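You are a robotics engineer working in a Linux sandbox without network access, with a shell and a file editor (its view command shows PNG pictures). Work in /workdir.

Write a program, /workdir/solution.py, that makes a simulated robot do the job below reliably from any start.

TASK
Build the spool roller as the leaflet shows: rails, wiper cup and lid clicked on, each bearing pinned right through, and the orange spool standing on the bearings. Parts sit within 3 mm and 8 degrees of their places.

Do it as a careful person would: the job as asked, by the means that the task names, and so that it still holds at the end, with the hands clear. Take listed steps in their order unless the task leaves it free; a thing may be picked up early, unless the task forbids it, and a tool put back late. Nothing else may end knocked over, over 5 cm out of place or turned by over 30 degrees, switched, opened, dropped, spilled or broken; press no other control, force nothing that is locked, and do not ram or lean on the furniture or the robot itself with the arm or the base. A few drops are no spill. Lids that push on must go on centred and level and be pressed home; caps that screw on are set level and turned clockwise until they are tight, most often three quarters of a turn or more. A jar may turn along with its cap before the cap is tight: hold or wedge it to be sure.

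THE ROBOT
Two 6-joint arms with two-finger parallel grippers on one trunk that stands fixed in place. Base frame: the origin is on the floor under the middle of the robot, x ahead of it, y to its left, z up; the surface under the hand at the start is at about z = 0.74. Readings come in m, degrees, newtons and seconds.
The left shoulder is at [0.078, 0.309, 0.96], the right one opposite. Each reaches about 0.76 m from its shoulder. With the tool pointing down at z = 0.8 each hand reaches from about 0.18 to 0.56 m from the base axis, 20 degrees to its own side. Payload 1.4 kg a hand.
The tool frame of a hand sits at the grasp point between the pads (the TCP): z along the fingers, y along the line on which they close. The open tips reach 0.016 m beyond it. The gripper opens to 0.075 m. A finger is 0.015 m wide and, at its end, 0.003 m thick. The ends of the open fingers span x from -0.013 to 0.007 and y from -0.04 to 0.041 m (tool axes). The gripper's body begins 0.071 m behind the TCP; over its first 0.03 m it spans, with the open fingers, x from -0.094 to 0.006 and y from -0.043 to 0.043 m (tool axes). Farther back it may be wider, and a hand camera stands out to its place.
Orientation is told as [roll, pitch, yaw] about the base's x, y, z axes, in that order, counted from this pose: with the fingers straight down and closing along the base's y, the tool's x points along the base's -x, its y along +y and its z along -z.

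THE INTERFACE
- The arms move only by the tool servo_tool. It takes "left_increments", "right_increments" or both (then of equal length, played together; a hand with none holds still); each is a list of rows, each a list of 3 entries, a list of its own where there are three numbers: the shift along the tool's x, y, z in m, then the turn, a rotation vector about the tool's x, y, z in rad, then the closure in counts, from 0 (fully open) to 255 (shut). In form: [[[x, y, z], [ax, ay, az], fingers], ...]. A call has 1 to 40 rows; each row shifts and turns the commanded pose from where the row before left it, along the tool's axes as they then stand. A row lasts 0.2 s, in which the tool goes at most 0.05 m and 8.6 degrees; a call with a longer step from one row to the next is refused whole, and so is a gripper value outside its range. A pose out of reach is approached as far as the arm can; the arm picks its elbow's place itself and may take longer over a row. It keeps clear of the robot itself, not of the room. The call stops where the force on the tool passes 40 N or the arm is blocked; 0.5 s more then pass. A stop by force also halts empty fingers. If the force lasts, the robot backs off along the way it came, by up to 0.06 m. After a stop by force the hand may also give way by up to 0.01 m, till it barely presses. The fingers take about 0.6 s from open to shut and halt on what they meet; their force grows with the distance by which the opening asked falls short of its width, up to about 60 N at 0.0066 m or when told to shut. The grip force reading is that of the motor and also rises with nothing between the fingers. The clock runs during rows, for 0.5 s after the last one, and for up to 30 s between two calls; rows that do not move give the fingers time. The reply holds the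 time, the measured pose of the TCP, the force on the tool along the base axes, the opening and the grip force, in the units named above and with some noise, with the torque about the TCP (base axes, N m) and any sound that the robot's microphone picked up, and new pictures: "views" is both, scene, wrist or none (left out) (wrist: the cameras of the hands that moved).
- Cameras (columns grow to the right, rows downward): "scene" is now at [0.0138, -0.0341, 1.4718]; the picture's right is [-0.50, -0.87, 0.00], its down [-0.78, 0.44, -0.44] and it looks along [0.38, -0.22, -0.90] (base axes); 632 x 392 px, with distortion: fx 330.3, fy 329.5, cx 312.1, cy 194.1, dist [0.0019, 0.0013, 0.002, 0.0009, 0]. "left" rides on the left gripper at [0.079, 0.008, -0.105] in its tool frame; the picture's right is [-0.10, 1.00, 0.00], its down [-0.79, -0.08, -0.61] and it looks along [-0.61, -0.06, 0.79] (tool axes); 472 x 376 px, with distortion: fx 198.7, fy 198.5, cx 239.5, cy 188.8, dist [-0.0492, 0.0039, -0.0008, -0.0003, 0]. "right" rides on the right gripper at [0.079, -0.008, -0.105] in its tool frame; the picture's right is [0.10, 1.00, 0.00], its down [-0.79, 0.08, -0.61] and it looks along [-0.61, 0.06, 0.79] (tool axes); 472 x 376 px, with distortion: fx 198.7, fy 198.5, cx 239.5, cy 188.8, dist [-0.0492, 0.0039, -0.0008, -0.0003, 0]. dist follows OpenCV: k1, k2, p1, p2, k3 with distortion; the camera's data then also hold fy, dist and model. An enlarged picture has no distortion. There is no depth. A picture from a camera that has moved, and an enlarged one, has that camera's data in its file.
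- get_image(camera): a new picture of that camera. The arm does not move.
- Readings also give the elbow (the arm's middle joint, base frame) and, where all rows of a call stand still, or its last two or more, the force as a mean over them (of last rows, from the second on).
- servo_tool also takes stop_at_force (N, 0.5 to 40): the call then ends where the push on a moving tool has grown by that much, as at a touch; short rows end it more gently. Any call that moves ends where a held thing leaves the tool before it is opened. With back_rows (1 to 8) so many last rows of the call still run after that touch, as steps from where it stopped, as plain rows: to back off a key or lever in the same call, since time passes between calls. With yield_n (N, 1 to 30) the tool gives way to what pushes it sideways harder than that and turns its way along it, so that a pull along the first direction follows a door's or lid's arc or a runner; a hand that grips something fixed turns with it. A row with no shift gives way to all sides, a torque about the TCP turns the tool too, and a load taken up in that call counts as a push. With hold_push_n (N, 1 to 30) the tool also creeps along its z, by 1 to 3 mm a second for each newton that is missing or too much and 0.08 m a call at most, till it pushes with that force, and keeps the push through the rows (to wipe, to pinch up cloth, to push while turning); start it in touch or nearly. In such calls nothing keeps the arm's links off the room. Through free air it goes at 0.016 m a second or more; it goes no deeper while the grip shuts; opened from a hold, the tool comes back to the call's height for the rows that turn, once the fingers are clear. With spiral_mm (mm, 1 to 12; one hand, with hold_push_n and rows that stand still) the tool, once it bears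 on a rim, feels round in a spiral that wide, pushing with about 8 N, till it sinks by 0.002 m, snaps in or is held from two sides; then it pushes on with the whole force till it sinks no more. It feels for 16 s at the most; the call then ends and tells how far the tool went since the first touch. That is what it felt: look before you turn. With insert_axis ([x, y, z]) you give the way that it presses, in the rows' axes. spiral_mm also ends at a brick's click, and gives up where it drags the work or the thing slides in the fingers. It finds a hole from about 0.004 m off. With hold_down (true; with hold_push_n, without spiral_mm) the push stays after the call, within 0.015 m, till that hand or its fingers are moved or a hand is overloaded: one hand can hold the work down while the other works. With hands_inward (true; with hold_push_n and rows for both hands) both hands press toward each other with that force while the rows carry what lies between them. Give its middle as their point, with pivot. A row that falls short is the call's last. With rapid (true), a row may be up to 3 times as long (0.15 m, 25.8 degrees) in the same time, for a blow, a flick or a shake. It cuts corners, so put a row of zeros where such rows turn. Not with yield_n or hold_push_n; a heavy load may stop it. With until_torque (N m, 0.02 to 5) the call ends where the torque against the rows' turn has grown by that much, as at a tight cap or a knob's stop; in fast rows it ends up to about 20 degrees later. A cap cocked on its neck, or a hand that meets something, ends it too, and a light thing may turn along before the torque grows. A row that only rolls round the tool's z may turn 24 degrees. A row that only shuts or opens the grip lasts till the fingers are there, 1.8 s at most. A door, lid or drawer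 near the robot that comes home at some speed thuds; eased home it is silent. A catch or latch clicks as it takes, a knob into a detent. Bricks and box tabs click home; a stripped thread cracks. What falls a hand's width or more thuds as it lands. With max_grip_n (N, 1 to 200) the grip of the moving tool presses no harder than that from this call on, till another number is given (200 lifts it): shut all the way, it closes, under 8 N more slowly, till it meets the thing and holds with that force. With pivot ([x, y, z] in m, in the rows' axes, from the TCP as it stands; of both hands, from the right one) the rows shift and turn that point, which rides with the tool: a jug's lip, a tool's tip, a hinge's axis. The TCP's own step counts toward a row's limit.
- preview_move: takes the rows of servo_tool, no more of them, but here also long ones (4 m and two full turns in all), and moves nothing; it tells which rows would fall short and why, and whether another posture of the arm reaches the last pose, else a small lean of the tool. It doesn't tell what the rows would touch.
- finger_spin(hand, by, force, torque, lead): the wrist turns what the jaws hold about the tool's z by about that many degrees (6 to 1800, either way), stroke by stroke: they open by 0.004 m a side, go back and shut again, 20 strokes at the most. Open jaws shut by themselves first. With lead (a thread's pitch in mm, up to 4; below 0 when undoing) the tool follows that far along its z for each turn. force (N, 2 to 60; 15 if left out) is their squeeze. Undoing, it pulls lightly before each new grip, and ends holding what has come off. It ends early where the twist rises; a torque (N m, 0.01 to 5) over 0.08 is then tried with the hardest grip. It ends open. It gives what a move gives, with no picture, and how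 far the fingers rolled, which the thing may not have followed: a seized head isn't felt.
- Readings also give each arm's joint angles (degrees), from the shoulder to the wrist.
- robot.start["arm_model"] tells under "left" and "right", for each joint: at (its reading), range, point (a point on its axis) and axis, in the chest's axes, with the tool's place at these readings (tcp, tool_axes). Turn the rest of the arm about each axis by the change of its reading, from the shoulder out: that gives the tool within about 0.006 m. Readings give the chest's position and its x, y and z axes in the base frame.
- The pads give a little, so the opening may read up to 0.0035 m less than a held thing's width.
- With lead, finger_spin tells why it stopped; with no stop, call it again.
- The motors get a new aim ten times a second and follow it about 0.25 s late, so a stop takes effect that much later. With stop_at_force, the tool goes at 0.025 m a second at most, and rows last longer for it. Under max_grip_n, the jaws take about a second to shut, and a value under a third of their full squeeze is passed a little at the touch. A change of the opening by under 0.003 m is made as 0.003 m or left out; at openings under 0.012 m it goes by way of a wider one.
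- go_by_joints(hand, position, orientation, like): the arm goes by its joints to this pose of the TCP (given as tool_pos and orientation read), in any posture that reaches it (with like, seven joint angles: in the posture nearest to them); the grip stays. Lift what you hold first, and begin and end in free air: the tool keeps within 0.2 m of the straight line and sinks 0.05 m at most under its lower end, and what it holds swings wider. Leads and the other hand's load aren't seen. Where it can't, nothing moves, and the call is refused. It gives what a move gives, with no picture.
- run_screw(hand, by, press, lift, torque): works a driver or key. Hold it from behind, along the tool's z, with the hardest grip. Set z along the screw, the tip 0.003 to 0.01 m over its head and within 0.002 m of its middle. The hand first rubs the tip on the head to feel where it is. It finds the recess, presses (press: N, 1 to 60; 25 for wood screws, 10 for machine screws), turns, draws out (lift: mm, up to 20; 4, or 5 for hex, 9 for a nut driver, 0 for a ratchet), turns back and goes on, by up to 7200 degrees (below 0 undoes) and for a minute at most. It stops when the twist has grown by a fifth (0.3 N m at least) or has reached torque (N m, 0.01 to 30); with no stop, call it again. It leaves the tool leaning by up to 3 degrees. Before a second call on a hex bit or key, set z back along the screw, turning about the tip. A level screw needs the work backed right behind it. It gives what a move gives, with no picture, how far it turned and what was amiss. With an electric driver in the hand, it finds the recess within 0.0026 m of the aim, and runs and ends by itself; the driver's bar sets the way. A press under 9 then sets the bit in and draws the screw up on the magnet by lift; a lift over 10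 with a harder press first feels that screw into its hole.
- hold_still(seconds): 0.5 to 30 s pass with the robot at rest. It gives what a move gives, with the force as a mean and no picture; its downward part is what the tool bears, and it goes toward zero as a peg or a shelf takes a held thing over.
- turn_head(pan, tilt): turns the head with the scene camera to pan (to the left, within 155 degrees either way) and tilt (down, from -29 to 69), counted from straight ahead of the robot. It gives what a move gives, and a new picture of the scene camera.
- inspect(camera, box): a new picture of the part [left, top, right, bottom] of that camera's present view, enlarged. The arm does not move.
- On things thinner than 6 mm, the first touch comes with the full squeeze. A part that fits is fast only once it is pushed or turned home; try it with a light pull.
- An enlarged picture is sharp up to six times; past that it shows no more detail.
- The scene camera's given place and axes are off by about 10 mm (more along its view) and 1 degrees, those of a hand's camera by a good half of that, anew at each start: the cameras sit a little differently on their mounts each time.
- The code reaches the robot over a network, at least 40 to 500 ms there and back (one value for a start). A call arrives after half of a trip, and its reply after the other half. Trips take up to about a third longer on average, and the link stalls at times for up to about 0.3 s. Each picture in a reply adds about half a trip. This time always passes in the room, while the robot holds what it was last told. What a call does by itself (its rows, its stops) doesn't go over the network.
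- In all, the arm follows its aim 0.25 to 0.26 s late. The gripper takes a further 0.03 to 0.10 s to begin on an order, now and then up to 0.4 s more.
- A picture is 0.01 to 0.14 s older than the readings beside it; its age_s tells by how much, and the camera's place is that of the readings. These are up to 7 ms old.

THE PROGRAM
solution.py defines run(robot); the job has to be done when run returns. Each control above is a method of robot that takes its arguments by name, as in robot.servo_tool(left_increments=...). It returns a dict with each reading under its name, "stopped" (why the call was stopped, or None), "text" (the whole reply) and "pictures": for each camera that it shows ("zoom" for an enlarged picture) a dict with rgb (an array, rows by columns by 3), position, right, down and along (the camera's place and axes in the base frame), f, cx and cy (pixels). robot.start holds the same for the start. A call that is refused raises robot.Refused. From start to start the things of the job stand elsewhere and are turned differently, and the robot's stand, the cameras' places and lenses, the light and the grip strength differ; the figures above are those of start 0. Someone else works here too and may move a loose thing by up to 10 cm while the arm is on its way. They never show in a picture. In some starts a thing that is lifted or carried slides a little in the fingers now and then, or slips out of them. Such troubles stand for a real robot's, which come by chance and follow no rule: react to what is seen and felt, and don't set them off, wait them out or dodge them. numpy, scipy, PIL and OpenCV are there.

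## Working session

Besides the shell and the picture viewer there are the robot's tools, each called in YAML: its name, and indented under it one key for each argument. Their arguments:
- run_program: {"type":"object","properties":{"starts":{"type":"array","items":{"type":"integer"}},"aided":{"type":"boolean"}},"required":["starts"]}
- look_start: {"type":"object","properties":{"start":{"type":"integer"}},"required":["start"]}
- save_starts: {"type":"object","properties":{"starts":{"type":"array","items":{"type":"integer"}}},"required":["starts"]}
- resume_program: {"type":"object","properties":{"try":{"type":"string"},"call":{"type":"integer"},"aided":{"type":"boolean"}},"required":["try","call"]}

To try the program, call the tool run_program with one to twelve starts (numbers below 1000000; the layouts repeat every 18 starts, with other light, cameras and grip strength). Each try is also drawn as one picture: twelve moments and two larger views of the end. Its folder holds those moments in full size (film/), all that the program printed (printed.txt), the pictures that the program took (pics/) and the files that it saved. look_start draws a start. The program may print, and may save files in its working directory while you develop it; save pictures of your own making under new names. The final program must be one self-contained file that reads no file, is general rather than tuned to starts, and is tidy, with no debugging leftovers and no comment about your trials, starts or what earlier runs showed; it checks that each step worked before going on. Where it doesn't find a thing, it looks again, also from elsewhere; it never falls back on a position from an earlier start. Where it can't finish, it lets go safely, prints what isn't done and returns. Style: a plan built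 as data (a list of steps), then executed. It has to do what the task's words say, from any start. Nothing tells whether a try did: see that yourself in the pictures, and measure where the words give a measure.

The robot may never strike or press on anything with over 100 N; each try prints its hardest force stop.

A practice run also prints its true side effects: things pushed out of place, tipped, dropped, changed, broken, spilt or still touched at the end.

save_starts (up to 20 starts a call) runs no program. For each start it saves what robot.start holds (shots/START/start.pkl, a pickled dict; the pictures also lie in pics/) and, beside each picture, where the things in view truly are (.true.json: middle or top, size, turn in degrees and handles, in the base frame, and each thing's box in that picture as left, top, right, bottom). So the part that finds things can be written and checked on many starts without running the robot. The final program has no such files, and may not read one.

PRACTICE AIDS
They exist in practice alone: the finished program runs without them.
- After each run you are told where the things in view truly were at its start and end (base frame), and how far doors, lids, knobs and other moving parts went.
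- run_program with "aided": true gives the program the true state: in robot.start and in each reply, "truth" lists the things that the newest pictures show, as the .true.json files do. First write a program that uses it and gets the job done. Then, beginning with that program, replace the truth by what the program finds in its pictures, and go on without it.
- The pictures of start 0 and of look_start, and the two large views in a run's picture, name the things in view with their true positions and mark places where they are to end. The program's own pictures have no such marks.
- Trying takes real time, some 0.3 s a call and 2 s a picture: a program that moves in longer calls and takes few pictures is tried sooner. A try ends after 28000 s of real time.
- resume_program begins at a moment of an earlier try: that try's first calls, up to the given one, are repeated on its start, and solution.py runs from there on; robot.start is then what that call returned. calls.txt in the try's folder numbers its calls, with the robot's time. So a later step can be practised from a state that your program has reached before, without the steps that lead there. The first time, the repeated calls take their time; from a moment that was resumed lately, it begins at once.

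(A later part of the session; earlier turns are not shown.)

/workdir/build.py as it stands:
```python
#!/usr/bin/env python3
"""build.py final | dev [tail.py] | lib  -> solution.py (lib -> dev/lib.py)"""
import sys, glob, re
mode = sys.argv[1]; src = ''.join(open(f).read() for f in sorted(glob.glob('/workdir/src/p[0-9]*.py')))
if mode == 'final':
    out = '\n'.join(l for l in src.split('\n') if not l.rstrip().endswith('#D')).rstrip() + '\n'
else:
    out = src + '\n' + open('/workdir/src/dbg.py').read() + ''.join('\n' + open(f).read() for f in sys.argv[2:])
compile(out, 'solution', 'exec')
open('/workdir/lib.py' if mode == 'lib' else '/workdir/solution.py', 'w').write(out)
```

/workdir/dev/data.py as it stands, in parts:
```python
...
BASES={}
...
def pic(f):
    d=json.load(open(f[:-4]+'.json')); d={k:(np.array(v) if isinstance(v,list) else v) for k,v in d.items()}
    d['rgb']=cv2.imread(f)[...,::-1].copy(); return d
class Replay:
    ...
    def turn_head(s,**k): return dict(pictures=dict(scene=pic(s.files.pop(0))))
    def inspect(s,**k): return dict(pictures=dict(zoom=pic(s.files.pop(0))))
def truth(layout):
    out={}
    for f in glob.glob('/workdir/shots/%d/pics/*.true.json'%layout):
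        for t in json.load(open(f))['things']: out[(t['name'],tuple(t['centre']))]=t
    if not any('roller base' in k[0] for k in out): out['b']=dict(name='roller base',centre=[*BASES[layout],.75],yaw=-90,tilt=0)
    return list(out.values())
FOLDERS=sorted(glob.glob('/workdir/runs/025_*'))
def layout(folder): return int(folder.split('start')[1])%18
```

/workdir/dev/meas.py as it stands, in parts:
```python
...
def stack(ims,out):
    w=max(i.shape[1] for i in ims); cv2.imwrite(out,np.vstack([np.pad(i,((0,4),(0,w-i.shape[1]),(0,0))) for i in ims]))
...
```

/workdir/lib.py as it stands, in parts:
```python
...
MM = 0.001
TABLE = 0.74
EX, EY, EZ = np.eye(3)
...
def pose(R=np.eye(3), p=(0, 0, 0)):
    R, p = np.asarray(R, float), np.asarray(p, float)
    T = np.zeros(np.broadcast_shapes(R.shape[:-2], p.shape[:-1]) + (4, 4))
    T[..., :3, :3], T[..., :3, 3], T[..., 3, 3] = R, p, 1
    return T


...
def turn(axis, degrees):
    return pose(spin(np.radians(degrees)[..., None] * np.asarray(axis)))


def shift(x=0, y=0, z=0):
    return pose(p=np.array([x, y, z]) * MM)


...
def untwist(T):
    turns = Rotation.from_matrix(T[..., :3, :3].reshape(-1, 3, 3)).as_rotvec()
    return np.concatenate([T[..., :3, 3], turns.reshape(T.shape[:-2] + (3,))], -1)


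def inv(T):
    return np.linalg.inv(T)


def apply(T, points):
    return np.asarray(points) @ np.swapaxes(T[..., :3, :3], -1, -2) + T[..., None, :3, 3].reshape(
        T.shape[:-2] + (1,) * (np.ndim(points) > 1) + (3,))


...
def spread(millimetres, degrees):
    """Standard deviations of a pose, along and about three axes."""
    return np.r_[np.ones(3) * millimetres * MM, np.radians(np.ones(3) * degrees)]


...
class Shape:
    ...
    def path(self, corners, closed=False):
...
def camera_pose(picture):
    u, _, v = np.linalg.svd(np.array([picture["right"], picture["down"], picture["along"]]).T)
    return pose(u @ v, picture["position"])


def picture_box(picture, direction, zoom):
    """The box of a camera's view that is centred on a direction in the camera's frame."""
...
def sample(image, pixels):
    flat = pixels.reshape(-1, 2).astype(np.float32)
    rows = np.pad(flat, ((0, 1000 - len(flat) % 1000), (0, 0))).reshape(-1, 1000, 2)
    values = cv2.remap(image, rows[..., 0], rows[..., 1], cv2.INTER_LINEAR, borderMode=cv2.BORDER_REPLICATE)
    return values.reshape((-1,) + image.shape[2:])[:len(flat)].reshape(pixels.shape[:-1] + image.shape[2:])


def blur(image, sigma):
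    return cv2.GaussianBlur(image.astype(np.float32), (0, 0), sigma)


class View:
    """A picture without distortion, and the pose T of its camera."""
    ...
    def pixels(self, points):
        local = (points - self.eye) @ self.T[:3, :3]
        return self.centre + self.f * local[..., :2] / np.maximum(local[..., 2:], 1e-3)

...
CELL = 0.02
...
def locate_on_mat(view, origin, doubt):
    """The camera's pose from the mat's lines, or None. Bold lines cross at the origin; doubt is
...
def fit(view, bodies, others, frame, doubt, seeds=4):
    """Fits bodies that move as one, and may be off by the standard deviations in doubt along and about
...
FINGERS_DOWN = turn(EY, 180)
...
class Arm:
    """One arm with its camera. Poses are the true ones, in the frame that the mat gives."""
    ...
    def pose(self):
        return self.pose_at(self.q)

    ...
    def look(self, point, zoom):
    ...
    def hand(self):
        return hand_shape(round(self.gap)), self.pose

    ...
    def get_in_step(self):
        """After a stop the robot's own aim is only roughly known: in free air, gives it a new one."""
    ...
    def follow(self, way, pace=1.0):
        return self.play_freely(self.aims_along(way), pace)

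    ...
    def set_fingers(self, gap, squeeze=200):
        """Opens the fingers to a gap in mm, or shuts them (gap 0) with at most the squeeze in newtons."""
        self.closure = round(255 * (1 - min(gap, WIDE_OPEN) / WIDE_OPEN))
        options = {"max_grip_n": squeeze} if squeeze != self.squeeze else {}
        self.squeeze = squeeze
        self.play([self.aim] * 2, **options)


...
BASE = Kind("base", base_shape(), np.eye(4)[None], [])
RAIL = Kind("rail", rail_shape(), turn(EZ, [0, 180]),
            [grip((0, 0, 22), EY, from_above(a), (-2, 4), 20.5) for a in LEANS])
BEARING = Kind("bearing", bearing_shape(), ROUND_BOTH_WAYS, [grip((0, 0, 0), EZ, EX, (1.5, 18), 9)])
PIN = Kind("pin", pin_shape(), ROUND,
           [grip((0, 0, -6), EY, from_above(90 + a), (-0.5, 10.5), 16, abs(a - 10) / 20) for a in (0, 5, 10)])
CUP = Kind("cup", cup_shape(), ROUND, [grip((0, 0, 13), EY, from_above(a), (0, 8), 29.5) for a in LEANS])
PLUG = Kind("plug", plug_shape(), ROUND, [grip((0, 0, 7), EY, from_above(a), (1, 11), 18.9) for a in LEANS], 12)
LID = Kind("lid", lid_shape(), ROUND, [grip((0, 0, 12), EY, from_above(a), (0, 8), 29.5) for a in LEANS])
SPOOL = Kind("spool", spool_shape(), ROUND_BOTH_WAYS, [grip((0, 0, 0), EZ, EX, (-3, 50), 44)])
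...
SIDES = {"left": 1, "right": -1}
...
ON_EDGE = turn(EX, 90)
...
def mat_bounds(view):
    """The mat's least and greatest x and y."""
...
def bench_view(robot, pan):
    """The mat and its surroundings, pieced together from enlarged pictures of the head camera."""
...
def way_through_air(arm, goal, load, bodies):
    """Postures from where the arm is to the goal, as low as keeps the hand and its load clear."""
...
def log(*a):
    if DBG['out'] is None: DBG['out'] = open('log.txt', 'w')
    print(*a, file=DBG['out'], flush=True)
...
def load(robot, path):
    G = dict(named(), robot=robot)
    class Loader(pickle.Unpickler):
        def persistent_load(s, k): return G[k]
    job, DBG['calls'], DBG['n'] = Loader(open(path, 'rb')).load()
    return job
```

View /tmp/m.png

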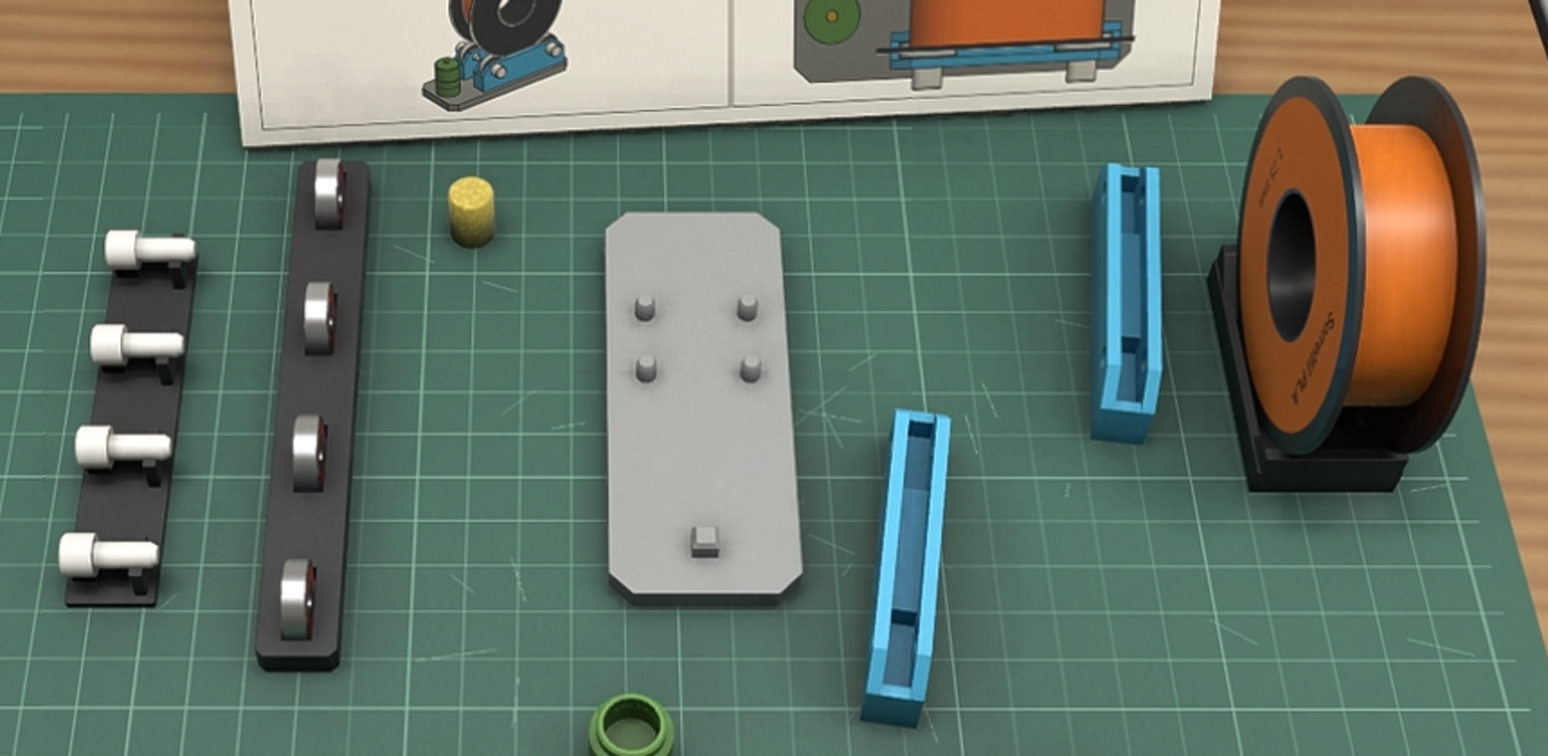

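```bash
cd /workdir && python3 - <<'E'
import sys; sys.path.insert(0,'/workdir/dev')
from data import *
ims=[]
for f in FOLDERS:
    r=Replay(f); w=pic(r.files[0]); o=View(w); v=bench_view(r,0); L=layout(f)
    T=locate_on_mat(v,np.zeros(2),1.0) 
    if T is None: print('no grid'); continue
    T[:2,3]+=CELL*np.round((v.T[:2,3]-T[:2,3])/CELL)
    o.T=T; v.T=T
    c=blur(o.rgb,.5); r_,g_,b_=np.moveaxis(c+4,2,0); m=(b_>0.72*r_)&(b_<1.1*r_)&(g_>1.35*np.median(g_[o.mat]))
    ims.append(cv2.resize(np.hstack([o.rgb[:200,200:440,::-1]]),None,fx=1.8,fy=1.8))
    print(L,mat_bounds(v).ravel()-np.tile(BASES[L],2),untwist(inv(camera_pose(w))@T)/spread(1,1))
cv2.imwrite('/tmp/m.png',np.vstack([np.hstack(ims[k:k+4]) for k in range(0,8,4)]))
E
cat log.txt | head -30
```

```text
0 [-0.2  -0.3   0.15  0.31] [ 3.03  6.6  20.06  0.08 -0.31 -0.55]
1 [-0.2  -0.29  0.15  0.32] [ -5.09  -2.   -10.23  -0.23   0.2    0.57]
2 [-0.19 -0.3   0.16  0.32] [-0.32 12.53  1.91 -0.4  -0.15 -0.12]
3 [-0.19 -0.29  0.16  0.32] [-1.08 -7.84  3.69 -0.21 -0.52  0.08]
4 [-0.19 -0.3   0.16  0.32] [-7.06 -1.86 -4.41  0.45  0.08 -0.46]
5 [-0.18 -0.33  0.17  0.29] [  8.87 -10.06   0.9   -0.13  -0.88   0.43]
6 [-0.2  -0.3   0.15  0.31] [-3.24  4.94  7.84  0.75  0.84 -0.37]
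7 [-0.19 -0.3   0.16  0.32] [-1.79  4.86 10.63  0.02  0.69  0.78]
8 [-0.19 -0.32  0.16  0.29] [  9.15  -3.13 -14.67  -1.02   0.21   0.34]
9 [-0.19 -0.3   0.16  0.32] [-4.44 -2.94 -1.42  0.47 -0.45  0.77]
10 [-0.19 -0.31  0.16  0.3 ] [ 1.23  5.04 -3.02 -0.28 -0.17  1.02]
11 [-0.18 -0.31  0.17  0.3 ] [ 5.9  -3.91 -1.12 -0.46 -0.2   0.29]
   mat 493 inl 0.98 sd [0.1  0.13 0.08] d [  6.1   -3.03 -20.22]
   bold [ 3.3 -5.  -4.9 -4.5 -5. ]
   bold [-5.  -5.   4.2 -3.4 -5. ]
   mat 495 inl 0.97 sd [0.12 0.15 0.09] d [-4.21  5.1   9.53]
   bold [ 4.6 -5.  -4.9 -5.  -5. ]
   bold [-5.  -4.5 -5.  -5.   2.3]
   mat 410 inl 0.97 sd [0.11 0.15 0.1 ] d [-9.16  0.33 -8.76]
   bold [-4.8 -5.   6.8 -5.  -4.9]
   bold [-4.9 -5.  -5.  -5.   3.4]
   mat 440 inl 0.98 sd [0.11 0.14 0.09] d [8.54 1.09 1.48]
   bold [-5.  -5.   5.7 -2.2 -5. ]
   bold [-4.3 -4.3 -5.  -5.   3.4]
   mat 449 inl 0.97 sd [0.12 0.15 0.1 ] d [-0.99  7.06  4.68]
   bold [-5.  -5.   2.9 -5.  -3.9]
   bold [-4.1 -5.  -5.  -5.   3.9]
   mat 453 inl 0.98 sd [0.12 0.13 0.07] d [ 8.75 -8.88  5.04]
   bold [-5.  -4.3 -5.  -5.   2.1]
   bold [-4.3 -5.  -5.   3.2 -3.1]
   mat 471 inl 0.97 sd [0.11 0.13 0.09] d [ 0.44  3.24 -9.25]
   bold [ 7.6 -5.  -5.  -5.  -5. ]
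   bold [-5.  -5.   3.3 -4.  -4.2]
   mat 505 inl 0.96 sd [0.11 0.15 0.09] d [  2.12   1.79 -11.5 ]
   bold [-5.  -5.   6.7 -4.8 -5. ]
   bold [-2.4 -4.4 -5.  -5.   3.5]
   mat 472 inl 0.98 sd [0.12 0.14 0.08] d [-5.83 -9.16 13.82]
   bold [-5.  -5.   4.4 -5.  -5. ]
   bold [-4.3 -5.  -5.   1.4 -5. ]
   mat 492 inl 0.98 sd [0.12 0.14 0.08] d [1.6  4.44 2.85]
   bold [-5.  -5.   5.3 -5.  -5. ]
   bold [-4.2 -4.1 -5.  -5.   1.4]
```

View /tmp/m.png

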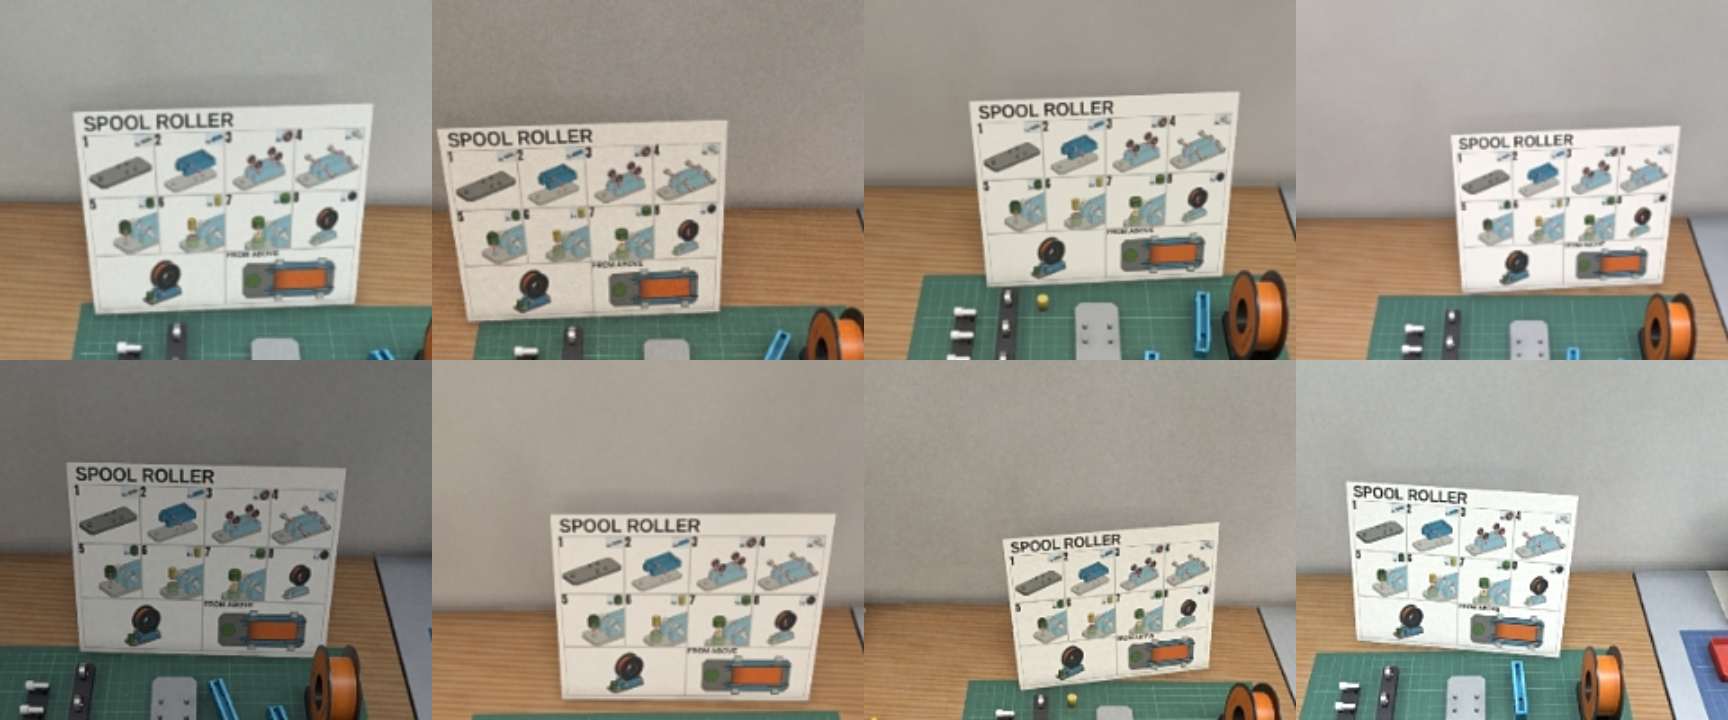

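```bash
cd /workdir && python3 - <<'E'
import sys; sys.path.insert(0,'/workdir/dev')
from data import *
from scipy.optimize import least_squares
for k,off,C in [(2,(864,0),[(969,101),(1240,92),(987,285),(1222,275)]),(7,(1296,360),[(1347,481),(1579,495),(1356,640),(1561,657)]),(5,(432,360),[(551,514),(836,514),(561,698),(809,701)]),(1,(432,0),[(437,129),(727,121),(470,321),(719,311)])]:
    f=FOLDERS[k]; r=Replay(f); o=View(pic(r.files[0])); v=bench_view(r,0); T=locate_on_mat(v,np.zeros(2),1.0); T[:2,3]+=CELL*np.round((v.T[:2,3]-T[:2,3])/CELL); o.T=T
    px=(np.array(C)-off+.5)/1.8-.5+(200,0)
    def res(x):
        P=pose(p=(x[0],x[1],TABLE))@turn(EZ,x[2])@turn(EY,x[3]); W,H=x[4:]
        return (o.pixels(apply(P,[(0,W/2,H),(0,-W/2,H),(0,W/2,0),(0,-W/2,0)]))-px).ravel()
    s=least_squares(res,[.7,0,0,30,.35,.28]); print(s.x*[1000,1000,1,1,1000,1000],s.fun,BASES[layout(f)])
# colour stats
def chroma(c): c=np.log(c+6.0); return np.stack([c[...,0]-c[...,1],c[...,2]-c[...,1],c[...,1]],-1)
rows={}
for f in FOLDERS:
    r=Replay(f); v=bench_view(r,0); T=locate_on_mat(v,np.zeros(2),1.0); T[:2,3]+=CELL*np.round((v.T[:2,3]-T[:2,3])/CELL); v.T=T; L=layout(f)
    ch=chroma(blur(v.rgb,1)); m=np.median(ch[v.mat],0); rows.setdefault('MAT abs',[]).append(np.r_[m,m,m])
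    rows.setdefault('mat',[]).append(np.percentile(ch[ndimage.binary_erosion(v.mat,iterations=4)]-m,(2,50,98),axis=0).ravel())
    w=v.pixels(np.array([[BASES[L][0]+dx,BASES[L][1]+.4+dy,TABLE] for dx in np.linspace(-.02,.1,30) for dy in np.linspace(-.02,.02,30)]))
    rows.setdefault('wood',[]).append(np.percentile(sample(ch,w)-m,(5,50,95),axis=0).ravel())
    for t in truth(L):
        c=np.array(t['centre']); n=t['name']; on=pose(p=(c[0],c[1],TABLE)); b=None
        if 'roller base' in n: b=(BASE,on)
        if 'rail' in n and t['tilt']<5: b=(RAIL,on@turn(EZ,t['yaw']+90))
        if 'bearing' in n: b=(BEARING,pose(p=c)@ON_EDGE)
        if 'pin' in n: b=(PIN,pose(p=c)@shift(0,6.9,0)@ON_EDGE)
        if 'cup' in n: b=(CUP,on)
        if 'wiper lid' in n: b=(LID,on)
        if 'plug' in n: b=(PLUG,pose(p=c))
        if 'spool' in n: b=(SPOOL,pose(p=c)@ON_EDGE)
        if not b: continue
        fr=pose(p=c); F=fit(v,[(b[0].shape,b[1])],[],fr,spread((8,8,.1),(.1,.1,2)))
        mask=np.zeros(v.rgb.shape[:2],np.uint8)
        for h in b[0].shape.hulls: cv2.fillConvexPoly(mask,cv2.convexHull(v.pixels(apply(F.change@b[1],h)).round().astype(np.int32)),1)
        mask=cv2.erode(mask,np.ones((5,5)))>0
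        rows.setdefault(b[0].name,[]).append(np.percentile(ch[mask]-m,(10,50,90),axis=0).ravel()); rows.setdefault(b[0].name+' match',[]).append(np.ones(9)*F.match)
for k,r in rows.items():
    r=np.array(r)
    if 'match' in k: print(k,np.percentile(r[:,0],(0,10,50,100))); continue
    print('%-8s'%k,'lo',np.percentile(r[:,:3],10,axis=0),'med',np.percentile(r[:,3:6],(5,50,95),axis=0).T.round(2).tolist(),'hi',np.percentile(r[:,6:],90,axis=0))
E
```

```text
[686.27 -67.99   3.38  29.66 424.05 299.22] [ 0.05 -0.03  0.02  0.03 -0.06  0.07 -0.02 -0.06] (0.532, -0.06)
[706.31  72.08  -7.21  32.69 427.98 301.38] [ 0.02 -0.04  0.08  0.05 -0.02  0.09 -0.09 -0.1 ] (0.532, 0.04)
[586.38 -81.97  -1.48  31.47 426.05 300.83] [-0.22 -0.18 -0.12  0.17  0.25 -0.02  0.14  0.03] (0.382, -0.01)
[621.73  67.16   2.1   28.57 419.01 300.43] [ 0.12  0.25  0.16 -0.26 -0.13 -0.07 -0.2   0.09] (0.482, -0.06)
MAT abs  lo [-0.34 -0.14  4.62] med [[-0.35, -0.29, -0.26], [-0.16, -0.12, -0.07], [4.54, 4.81, 4.93]] hi [-0.26 -0.08  4.9 ]
mat      lo [-0.07 -0.03 -0.34] med [[-0.0, -0.0, -0.0], [-0.0, -0.0, -0.0], [0.0, 0.0, 0.0]] hi [0.06 0.03 0.17]
wood     lo [ 0.5  -0.22  0.06] med [[0.51, 0.55, 0.57], [-0.21, -0.2, -0.2], [0.13, 0.15, 0.16]] hi [ 0.58 -0.18  0.22]
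bearing  lo [ 0.2   0.01 -1.21] med [[0.29, 0.31, 0.34], [0.07, 0.09, 0.13], [-0.53, -0.25, 0.24]] hi [0.74 0.14 0.78]
bearing match [0.55 0.57 0.62 0.79]
pin      lo [0.28 0.06 0.15] med [[0.28, 0.31, 0.35], [0.06, 0.09, 0.11], [0.57, 0.67, 0.71]] hi [0.35 0.14 0.79]
pin match [0.58 0.61 0.67 0.74]
plug     lo [ 0.27 -0.63 -0.66] med [[0.38, 0.4, 0.42], [-0.58, -0.56, -0.54], [0.14, 0.3, 0.47]] hi [ 0.44 -0.33  0.55]
plug match [0.64 0.66 0.75 0.87]
spool    lo [ 0.28 -0.85 -1.4 ] med [[0.82, 0.85, 0.86], [-0.58, -0.54, -0.47], [-0.53, -0.46, -0.4]] hi [0.95 0.1  0.13]
spool match [0.84 0.85 0.87 0.88]
rail     lo [-0.64  0.13 -0.56] med [[-0.47, -0.3, -0.24], [0.26, 0.28, 0.29], [-0.27, 0.02, 0.14]] hi [-0.16  0.4   0.58]
rail match [0.74 0.77 0.88 0.94]
cup      lo [-0.16 -0.65 -0.85] med [[-0.07, 0.01, 0.06], [-0.47, -0.36, -0.32], [-0.38, -0.13, -0.04]] hi [ 0.15 -0.16  0.24]
cup match [0.77 0.78 0.79 0.82]
lid      lo [-0.13 -0.57 -0.73] med [[-0.01, 0.02, 0.04], [-0.44, -0.42, -0.34], [0.3, 0.32, 0.36]] hi [0.27 0.06 0.42]
lid match [0.68 0.7  0.86 0.89]
base     lo [0.27 0.09 0.32] med [[0.28, 0.3, 0.31], [0.09, 0.09, 0.1], [0.41, 0.42, 0.43]] hi [0.32 0.1  0.44]
base match [0.75 0.81 0.88 0.91]
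```

```bash
cd /workdir
cat > dev/r.py <<'E'
def run(robot):
    arms={h:Arm(robot,h) for h in SIDES}
    a=arms['left']; a.get_in_step(); a.follow(way_through_air(a,pose(p=(0.26,0.45,0.96))@FINGERS_DOWN,[],[]))
    a=arms['right']; a.get_in_step(); out=[]
    whole=robot.turn_head(pan=-20,tilt=45)['pictures']['scene']
    for gap,roll in ((75,0),(34,0),(34,90)):
        a.set_fingers(gap)
        T=pose(p=(0.55,-0.2,1.05))@turn(EZ,10)@turn(EY,-80)@FINGERS_DOWN@turn(EZ,roll)
        a.follow(way_through_air(a,T,[],[]))
        p=robot.inspect(camera='scene',box=picture_box(whole,apply(inv(camera_pose(whole)),apply(a.pose,(-0.02,0,-0.11))),1.7))['pictures']['zoom']
        out.append((p,a.pose,a.gap,a.q))
    pickle.dump(out,open('hand.pkl','wb'))
E
python3 build.py dev dev/r.py; grep -h "heard" runs/02[0-3]*/log.txt | head -5; grep -h "snap" runs/02[0-3]*/log.txt | grep -v '!!' | head -3
```

```text
   !! 102.0 None ['heard: snap']
   !! 99.9 None ['heard: snap']
   !! 247.7 None ['heard: snap']
{'heard': 'snap'}
   !! 295.0 None ['heard: snap']
{'heard': 'snap'}
```

run_program:
  starts: [2]
  aided: true

```text
start 2: the program ran to its end; ended at 21 s after 13 calls; force stops 0; side effects: none; picture: runs/026_start2/film.png
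truly, at the start (base frame, m): ball bearing middle [0.435, 0.09, 0.758], turned 0.0 degrees; white axle pin middle [0.453, 0.16, 0.759], turned 0.0 degrees; ball bearing middle [0.499, 0.09, 0.758], turned 0.0 degrees; white axle pin middle [0.501, 0.16, 0.759], turned 180.0 degrees; ball bearing middle [0.563, 0.09, 0.758], turned 0.0 degrees; white axle pin middle [0.549, 0.16, 0.759], turned 180.0 degrees; ball bearing middle [0.627, 0.09, 0.758], turned 0.0 degrees; white axle pin middle [0.597, 0.16, 0.759], turned 0.0 degrees; yellow felt plug middle [0.621, 0.031, 0.753], turned 33.0 degrees; orange filament spool middle [0.545, -0.3, 0.816], turned -85.0 degrees; blue rail middle [0.454, -0.135, 0.758], turned -99.0 degrees; blue rail middle [0.578, -0.233, 0.758], turned -98.0 degrees; green wiper cup middle [0.38, -0.031, 0.754], turned -29.0 degrees; green wiper lid middle [0.348, -0.174, 0.752], turned 180.0 degrees; blue whistle middle [0.457, 0.413, 0.748], turned -10.0 degrees; roller base middle [0.532, -0.06, 0.75], turned -90.0 degrees
truly, at the end (base frame, m): ball bearing middle [0.435, 0.09, 0.758], turned 0.0 degrees; white axle pin middle [0.453, 0.16, 0.759], turned 0.0 degrees; ball bearing middle [0.499, 0.09, 0.758], turned 0.0 degrees; white axle pin middle [0.501, 0.16, 0.759], turned 180.0 degrees; ball bearing middle [0.563, 0.09, 0.758], turned 0.0 degrees; white axle pin middle [0.549, 0.16, 0.759], turned 180.0 degrees; ball bearing middle [0.627, 0.09, 0.758], turned 0.0 degrees; white axle pin middle [0.597, 0.16, 0.759], turned 0.0 degrees; yellow felt plug middle [0.621, 0.031, 0.753], turned 33.0 degrees; orange filament spool middle [0.545, -0.3, 0.816], turned -85.0 degrees; blue rail middle [0.454, -0.135, 0.758],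 turned -99.0 degrees; blue rail middle [0.578, -0.233, 0.758], turned -98.0 degrees; green wiper cup middle [0.38, -0.031, 0.754], turned -29.0 degrees; green wiper lid middle [0.348, -0.174, 0.752], turned 180.0 degrees; blue whistle middle [0.457, 0.413, 0.748], turned -10.0 degrees; white toy box right lid wing middle [0.438, 0.607, 0.741], turned to 0.0 degrees (shut 90.0, open 0.0)
truly, parts that move: white toy box right lid wing turns from 90 (shut) to 0 (open) degrees: 0 at the start, 0 to 0 on the way, 0 at the end
```

```bash
cd /workdir && python3 - <<'E'
import sys; sys.path.insert(0,'/workdir/dev')
from data import *
ims=[]
for k,(p,T,gap,q) in enumerate(pickle.load(open('runs/026_start2/hand.pkl','rb'))):
    v=View(p); s=2.5
    # rectify onto a tool plane: rows = z, cols = y (or x)
    zs=np.arange(40,-250,-1/s); us=np.arange(-130,130,1/s)
    U,Z=np.meshgrid(us,zs)
    P=np.stack([-40+0*U,U,Z],-1) if k<2 else np.stack([U,0*U,Z],-1)
    im=sample(v.rgb,v.pixels(apply(T,P.reshape(-1,3)*MM)).reshape(P.shape[:2]+(2,)))[...,::-1]
    im=(255*(im/255.)**0.55).astype(np.uint8).copy()
    for u in range(-120,130,20): cv2.line(im,(int((u+130)*s),0),(int((u+130)*s),2000),(0,0,255) if u==0 else (255,120,0),1); cv2.putText(im,str(u),(int((u+130)*s),12),0,.4,(0,0,255))
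    for z in range(-240,40,20): cv2.line(im,(0,int((40-z)*s)),(2000,int((40-z)*s)),(0,0,255) if z==0 else (255,120,0),1); cv2.putText(im,str(z),(0,int((40-z)*s)),0,.4,(0,0,255))
    ims.append(im); print(apply(inv(T),v.eye)/MM)
cv2.imwrite('/tmp/m.png',np.hstack(ims))
E
```

```text
[-358.85  252.28 -544.62]
[-360.84  252.98 -542.75]
[ 254.48  358.9  -544.65]
```

View /tmp/m.png

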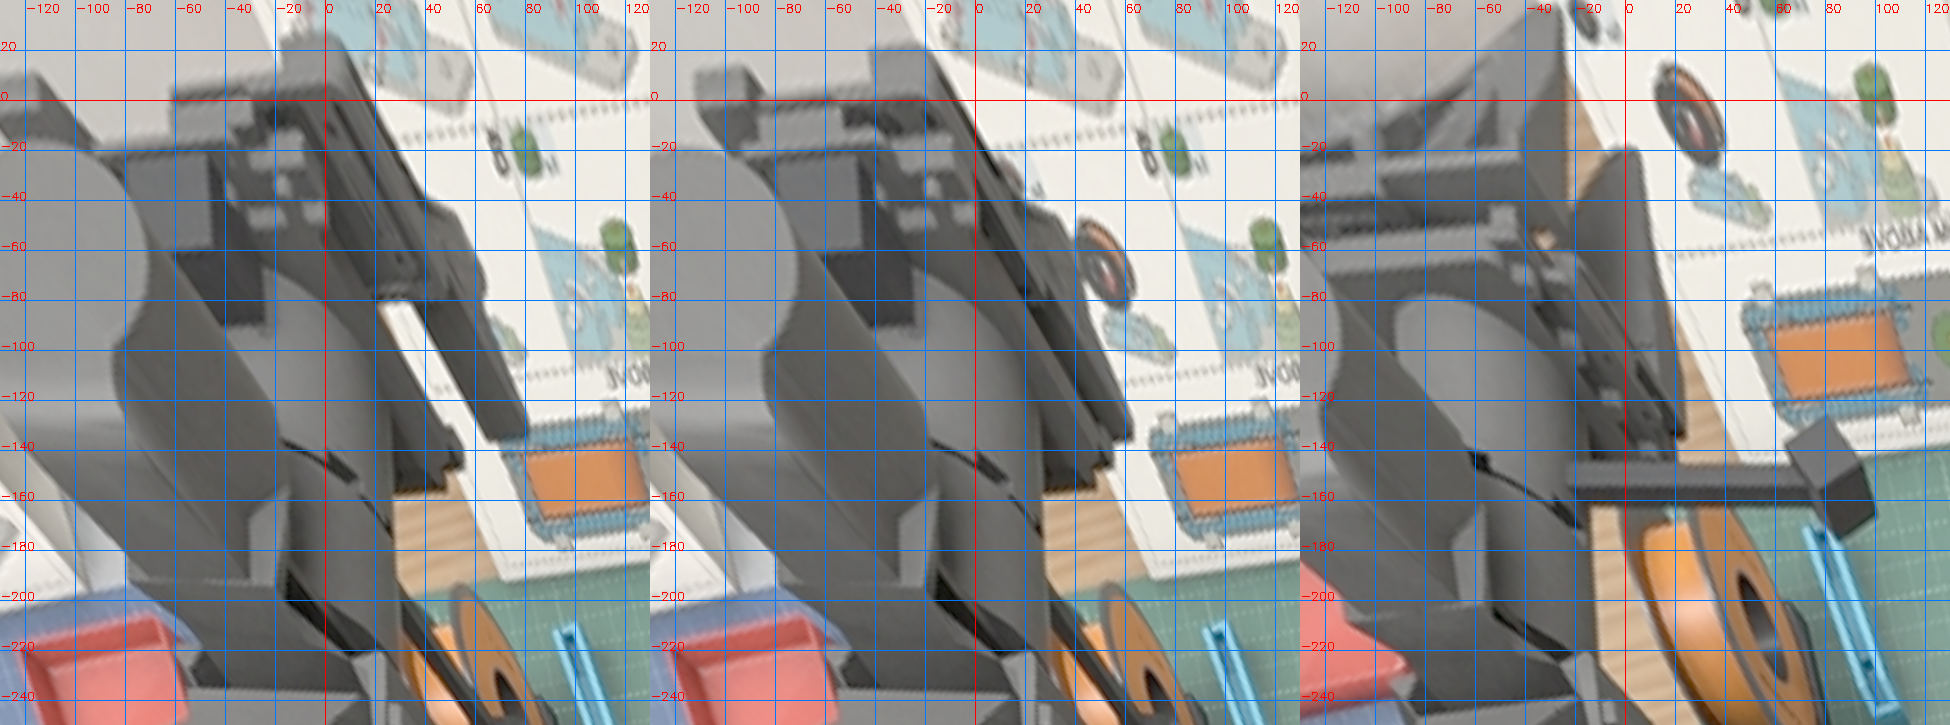

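```bash
cd /workdir && cat > dev/r.py <<'E'
def run(robot):
    arms={h:Arm(robot,h) for h in SIDES}
    b=arms['left']; b.get_in_step(); b.follow(way_through_air(b,pose(p=(0.36,0.17,1.05))@turn(EZ,-90)@turn(EY,-70)@FINGERS_DOWN,[],[]))
    a=arms['right']; a.get_in_step(); out=[]
    for gap,yaw in ((34,0),(34,-80),(75,90)):
        a.set_fingers(gap)
        T=pose(p=(0.36,-0.08,0.97))@turn(EZ,yaw)@FINGERS_DOWN
        if yaw<0: T=pose(p=(0.36,-0.08,0.97))@turn(EZ,90)@FINGERS_DOWN
        a.follow(way_through_air(a,T,[],[]))
        v=b.look(apply(a.pose,(-0.02,0,-0.09)),1.6)
        out.append((dict(rgb=v.rgb,f=v.f,cx=v.centre[0],cy=v.centre[1],position=v.eye,right=v.T[:3,0],down=v.T[:3,1],along=v.T[:3,2]),a.pose,a.gap,a.q))
    pickle.dump(out,open('hand.pkl','wb'))
E
python3 build.py dev dev/r.py
```

```text
(no output)
```

run_program:
  starts: [2]
  aided: true

```text
start 2: the program ran to its end; ended at 23 s after 12 calls; force stops 0; side effects: none; picture: runs/027_start2/film.png
truly, at the start (base frame, m): ball bearing middle [0.435, 0.09, 0.758], turned 0.0 degrees; white axle pin middle [0.453, 0.16, 0.759], turned 0.0 degrees; ball bearing middle [0.499, 0.09, 0.758], turned 0.0 degrees; white axle pin middle [0.501, 0.16, 0.759], turned 180.0 degrees; ball bearing middle [0.563, 0.09, 0.758], turned 0.0 degrees; white axle pin middle [0.549, 0.16, 0.759], turned 180.0 degrees; ball bearing middle [0.627, 0.09, 0.758], turned 0.0 degrees; white axle pin middle [0.597, 0.16, 0.759], turned 0.0 degrees; yellow felt plug middle [0.621, 0.031, 0.753], turned 33.0 degrees; orange filament spool middle [0.545, -0.3, 0.816], turned -85.0 degrees; blue rail middle [0.454, -0.135, 0.758], turned -99.0 degrees; blue rail middle [0.578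, -0.233, 0.758], turned -98.0 degrees; green wiper cup middle [0.38, -0.031, 0.754], turned -29.0 degrees; green wiper lid middle [0.348, -0.174, 0.752], turned 180.0 degrees; blue whistle middle [0.457, 0.413, 0.748], turned -10.0 degrees; roller base middle [0.532, -0.06, 0.75], turned -90.0 degrees
truly, at the end (base frame, m): ball bearing middle [0.435, 0.09, 0.758], turned 0.0 degrees; white axle pin middle [0.453, 0.16, 0.759], turned 0.0 degrees; ball bearing middle [0.499, 0.09, 0.758], turned 0.0 degrees; white axle pin middle [0.501, 0.16, 0.759], turned 180.0 degrees; ball bearing middle [0.563, 0.09, 0.758], turned 0.0 degrees; white axle pin middle [0.549, 0.16, 0.759], turned 180.0 degrees; ball bearing middle [0.627, 0.09, 0.758], turned 0.0 degrees; white axle pin middle [0.597, 0.16, 0.759], turned 0.0 degrees; yellow felt plug middle [0.621, 0.031, 0.753], turned 33.0 degrees; orange filament spool middle [0.545, -0.3, 0.816], turned -85.0 degrees; blue rail middle [0.454, -0.135, 0.758], turned -99.0 degrees; blue rail middle [0.578, -0.233, 0.758], turned -98.0 degrees; green wiper cup middle [0.38, -0.031, 0.754], turned -29.0 degrees; green wiper lid middle [0.348, -0.174, 0.752], turned 180.0 degrees; roller base middle [0.532, -0.06, 0.75], turned -90.0 degrees; blue whistle middle [0.457, 0.413, 0.748], turned -10.0 degrees
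```

```bash
cd /workdir && python3 - <<'E'
import sys; sys.path.insert(0,'/workdir/dev')
from data import *
ims=[]
for k,(p,T,gap,q) in enumerate(pickle.load(open('runs/027_start2/hand.pkl','rb'))):
    v=View(p); s=2.3
    zs=np.arange(50,-270,-1/s); us=np.arange(-130,130,1/s)
    U,Z=np.meshgrid(us,zs)
    P=np.stack([-45+0*U,U,Z],-1) if k>0 else np.stack([U,0*U,Z],-1)
    im=sample(v.rgb,v.pixels(apply(T,P.reshape(-1,3)*MM)).reshape(P.shape[:2]+(2,)))[...,::-1]
    im=(255*(im/255.)**0.6).astype(np.uint8).copy()
    for u in range(-120,130,20): cv2.line(im,(int((u+130)*s),0),(int((u+130)*s),2000),(0,0,255) if u==0 else (255,120,0),1); cv2.putText(im,str(u),(int((u+130)*s),12),0,.4,(0,0,255))
    for z in range(-260,50,20): cv2.line(im,(0,int((50-z)*s)),(2000,int((50-z)*s)),(0,0,255) if z==0 else (255,120,0),1); cv2.putText(im,str(z),(0,int((50-z)*s)),0,.4,(0,0,255))
    ims.append(im); print(apply(inv(T),v.eye)/MM)
cv2.imwrite('/tmp/m.png',np.hstack(ims))
E
```

```text
[ -6.65 377.24 -39.48]
[-377.11   -8.79  -42.03]
[-376.46  -10.36  -39.03]
```

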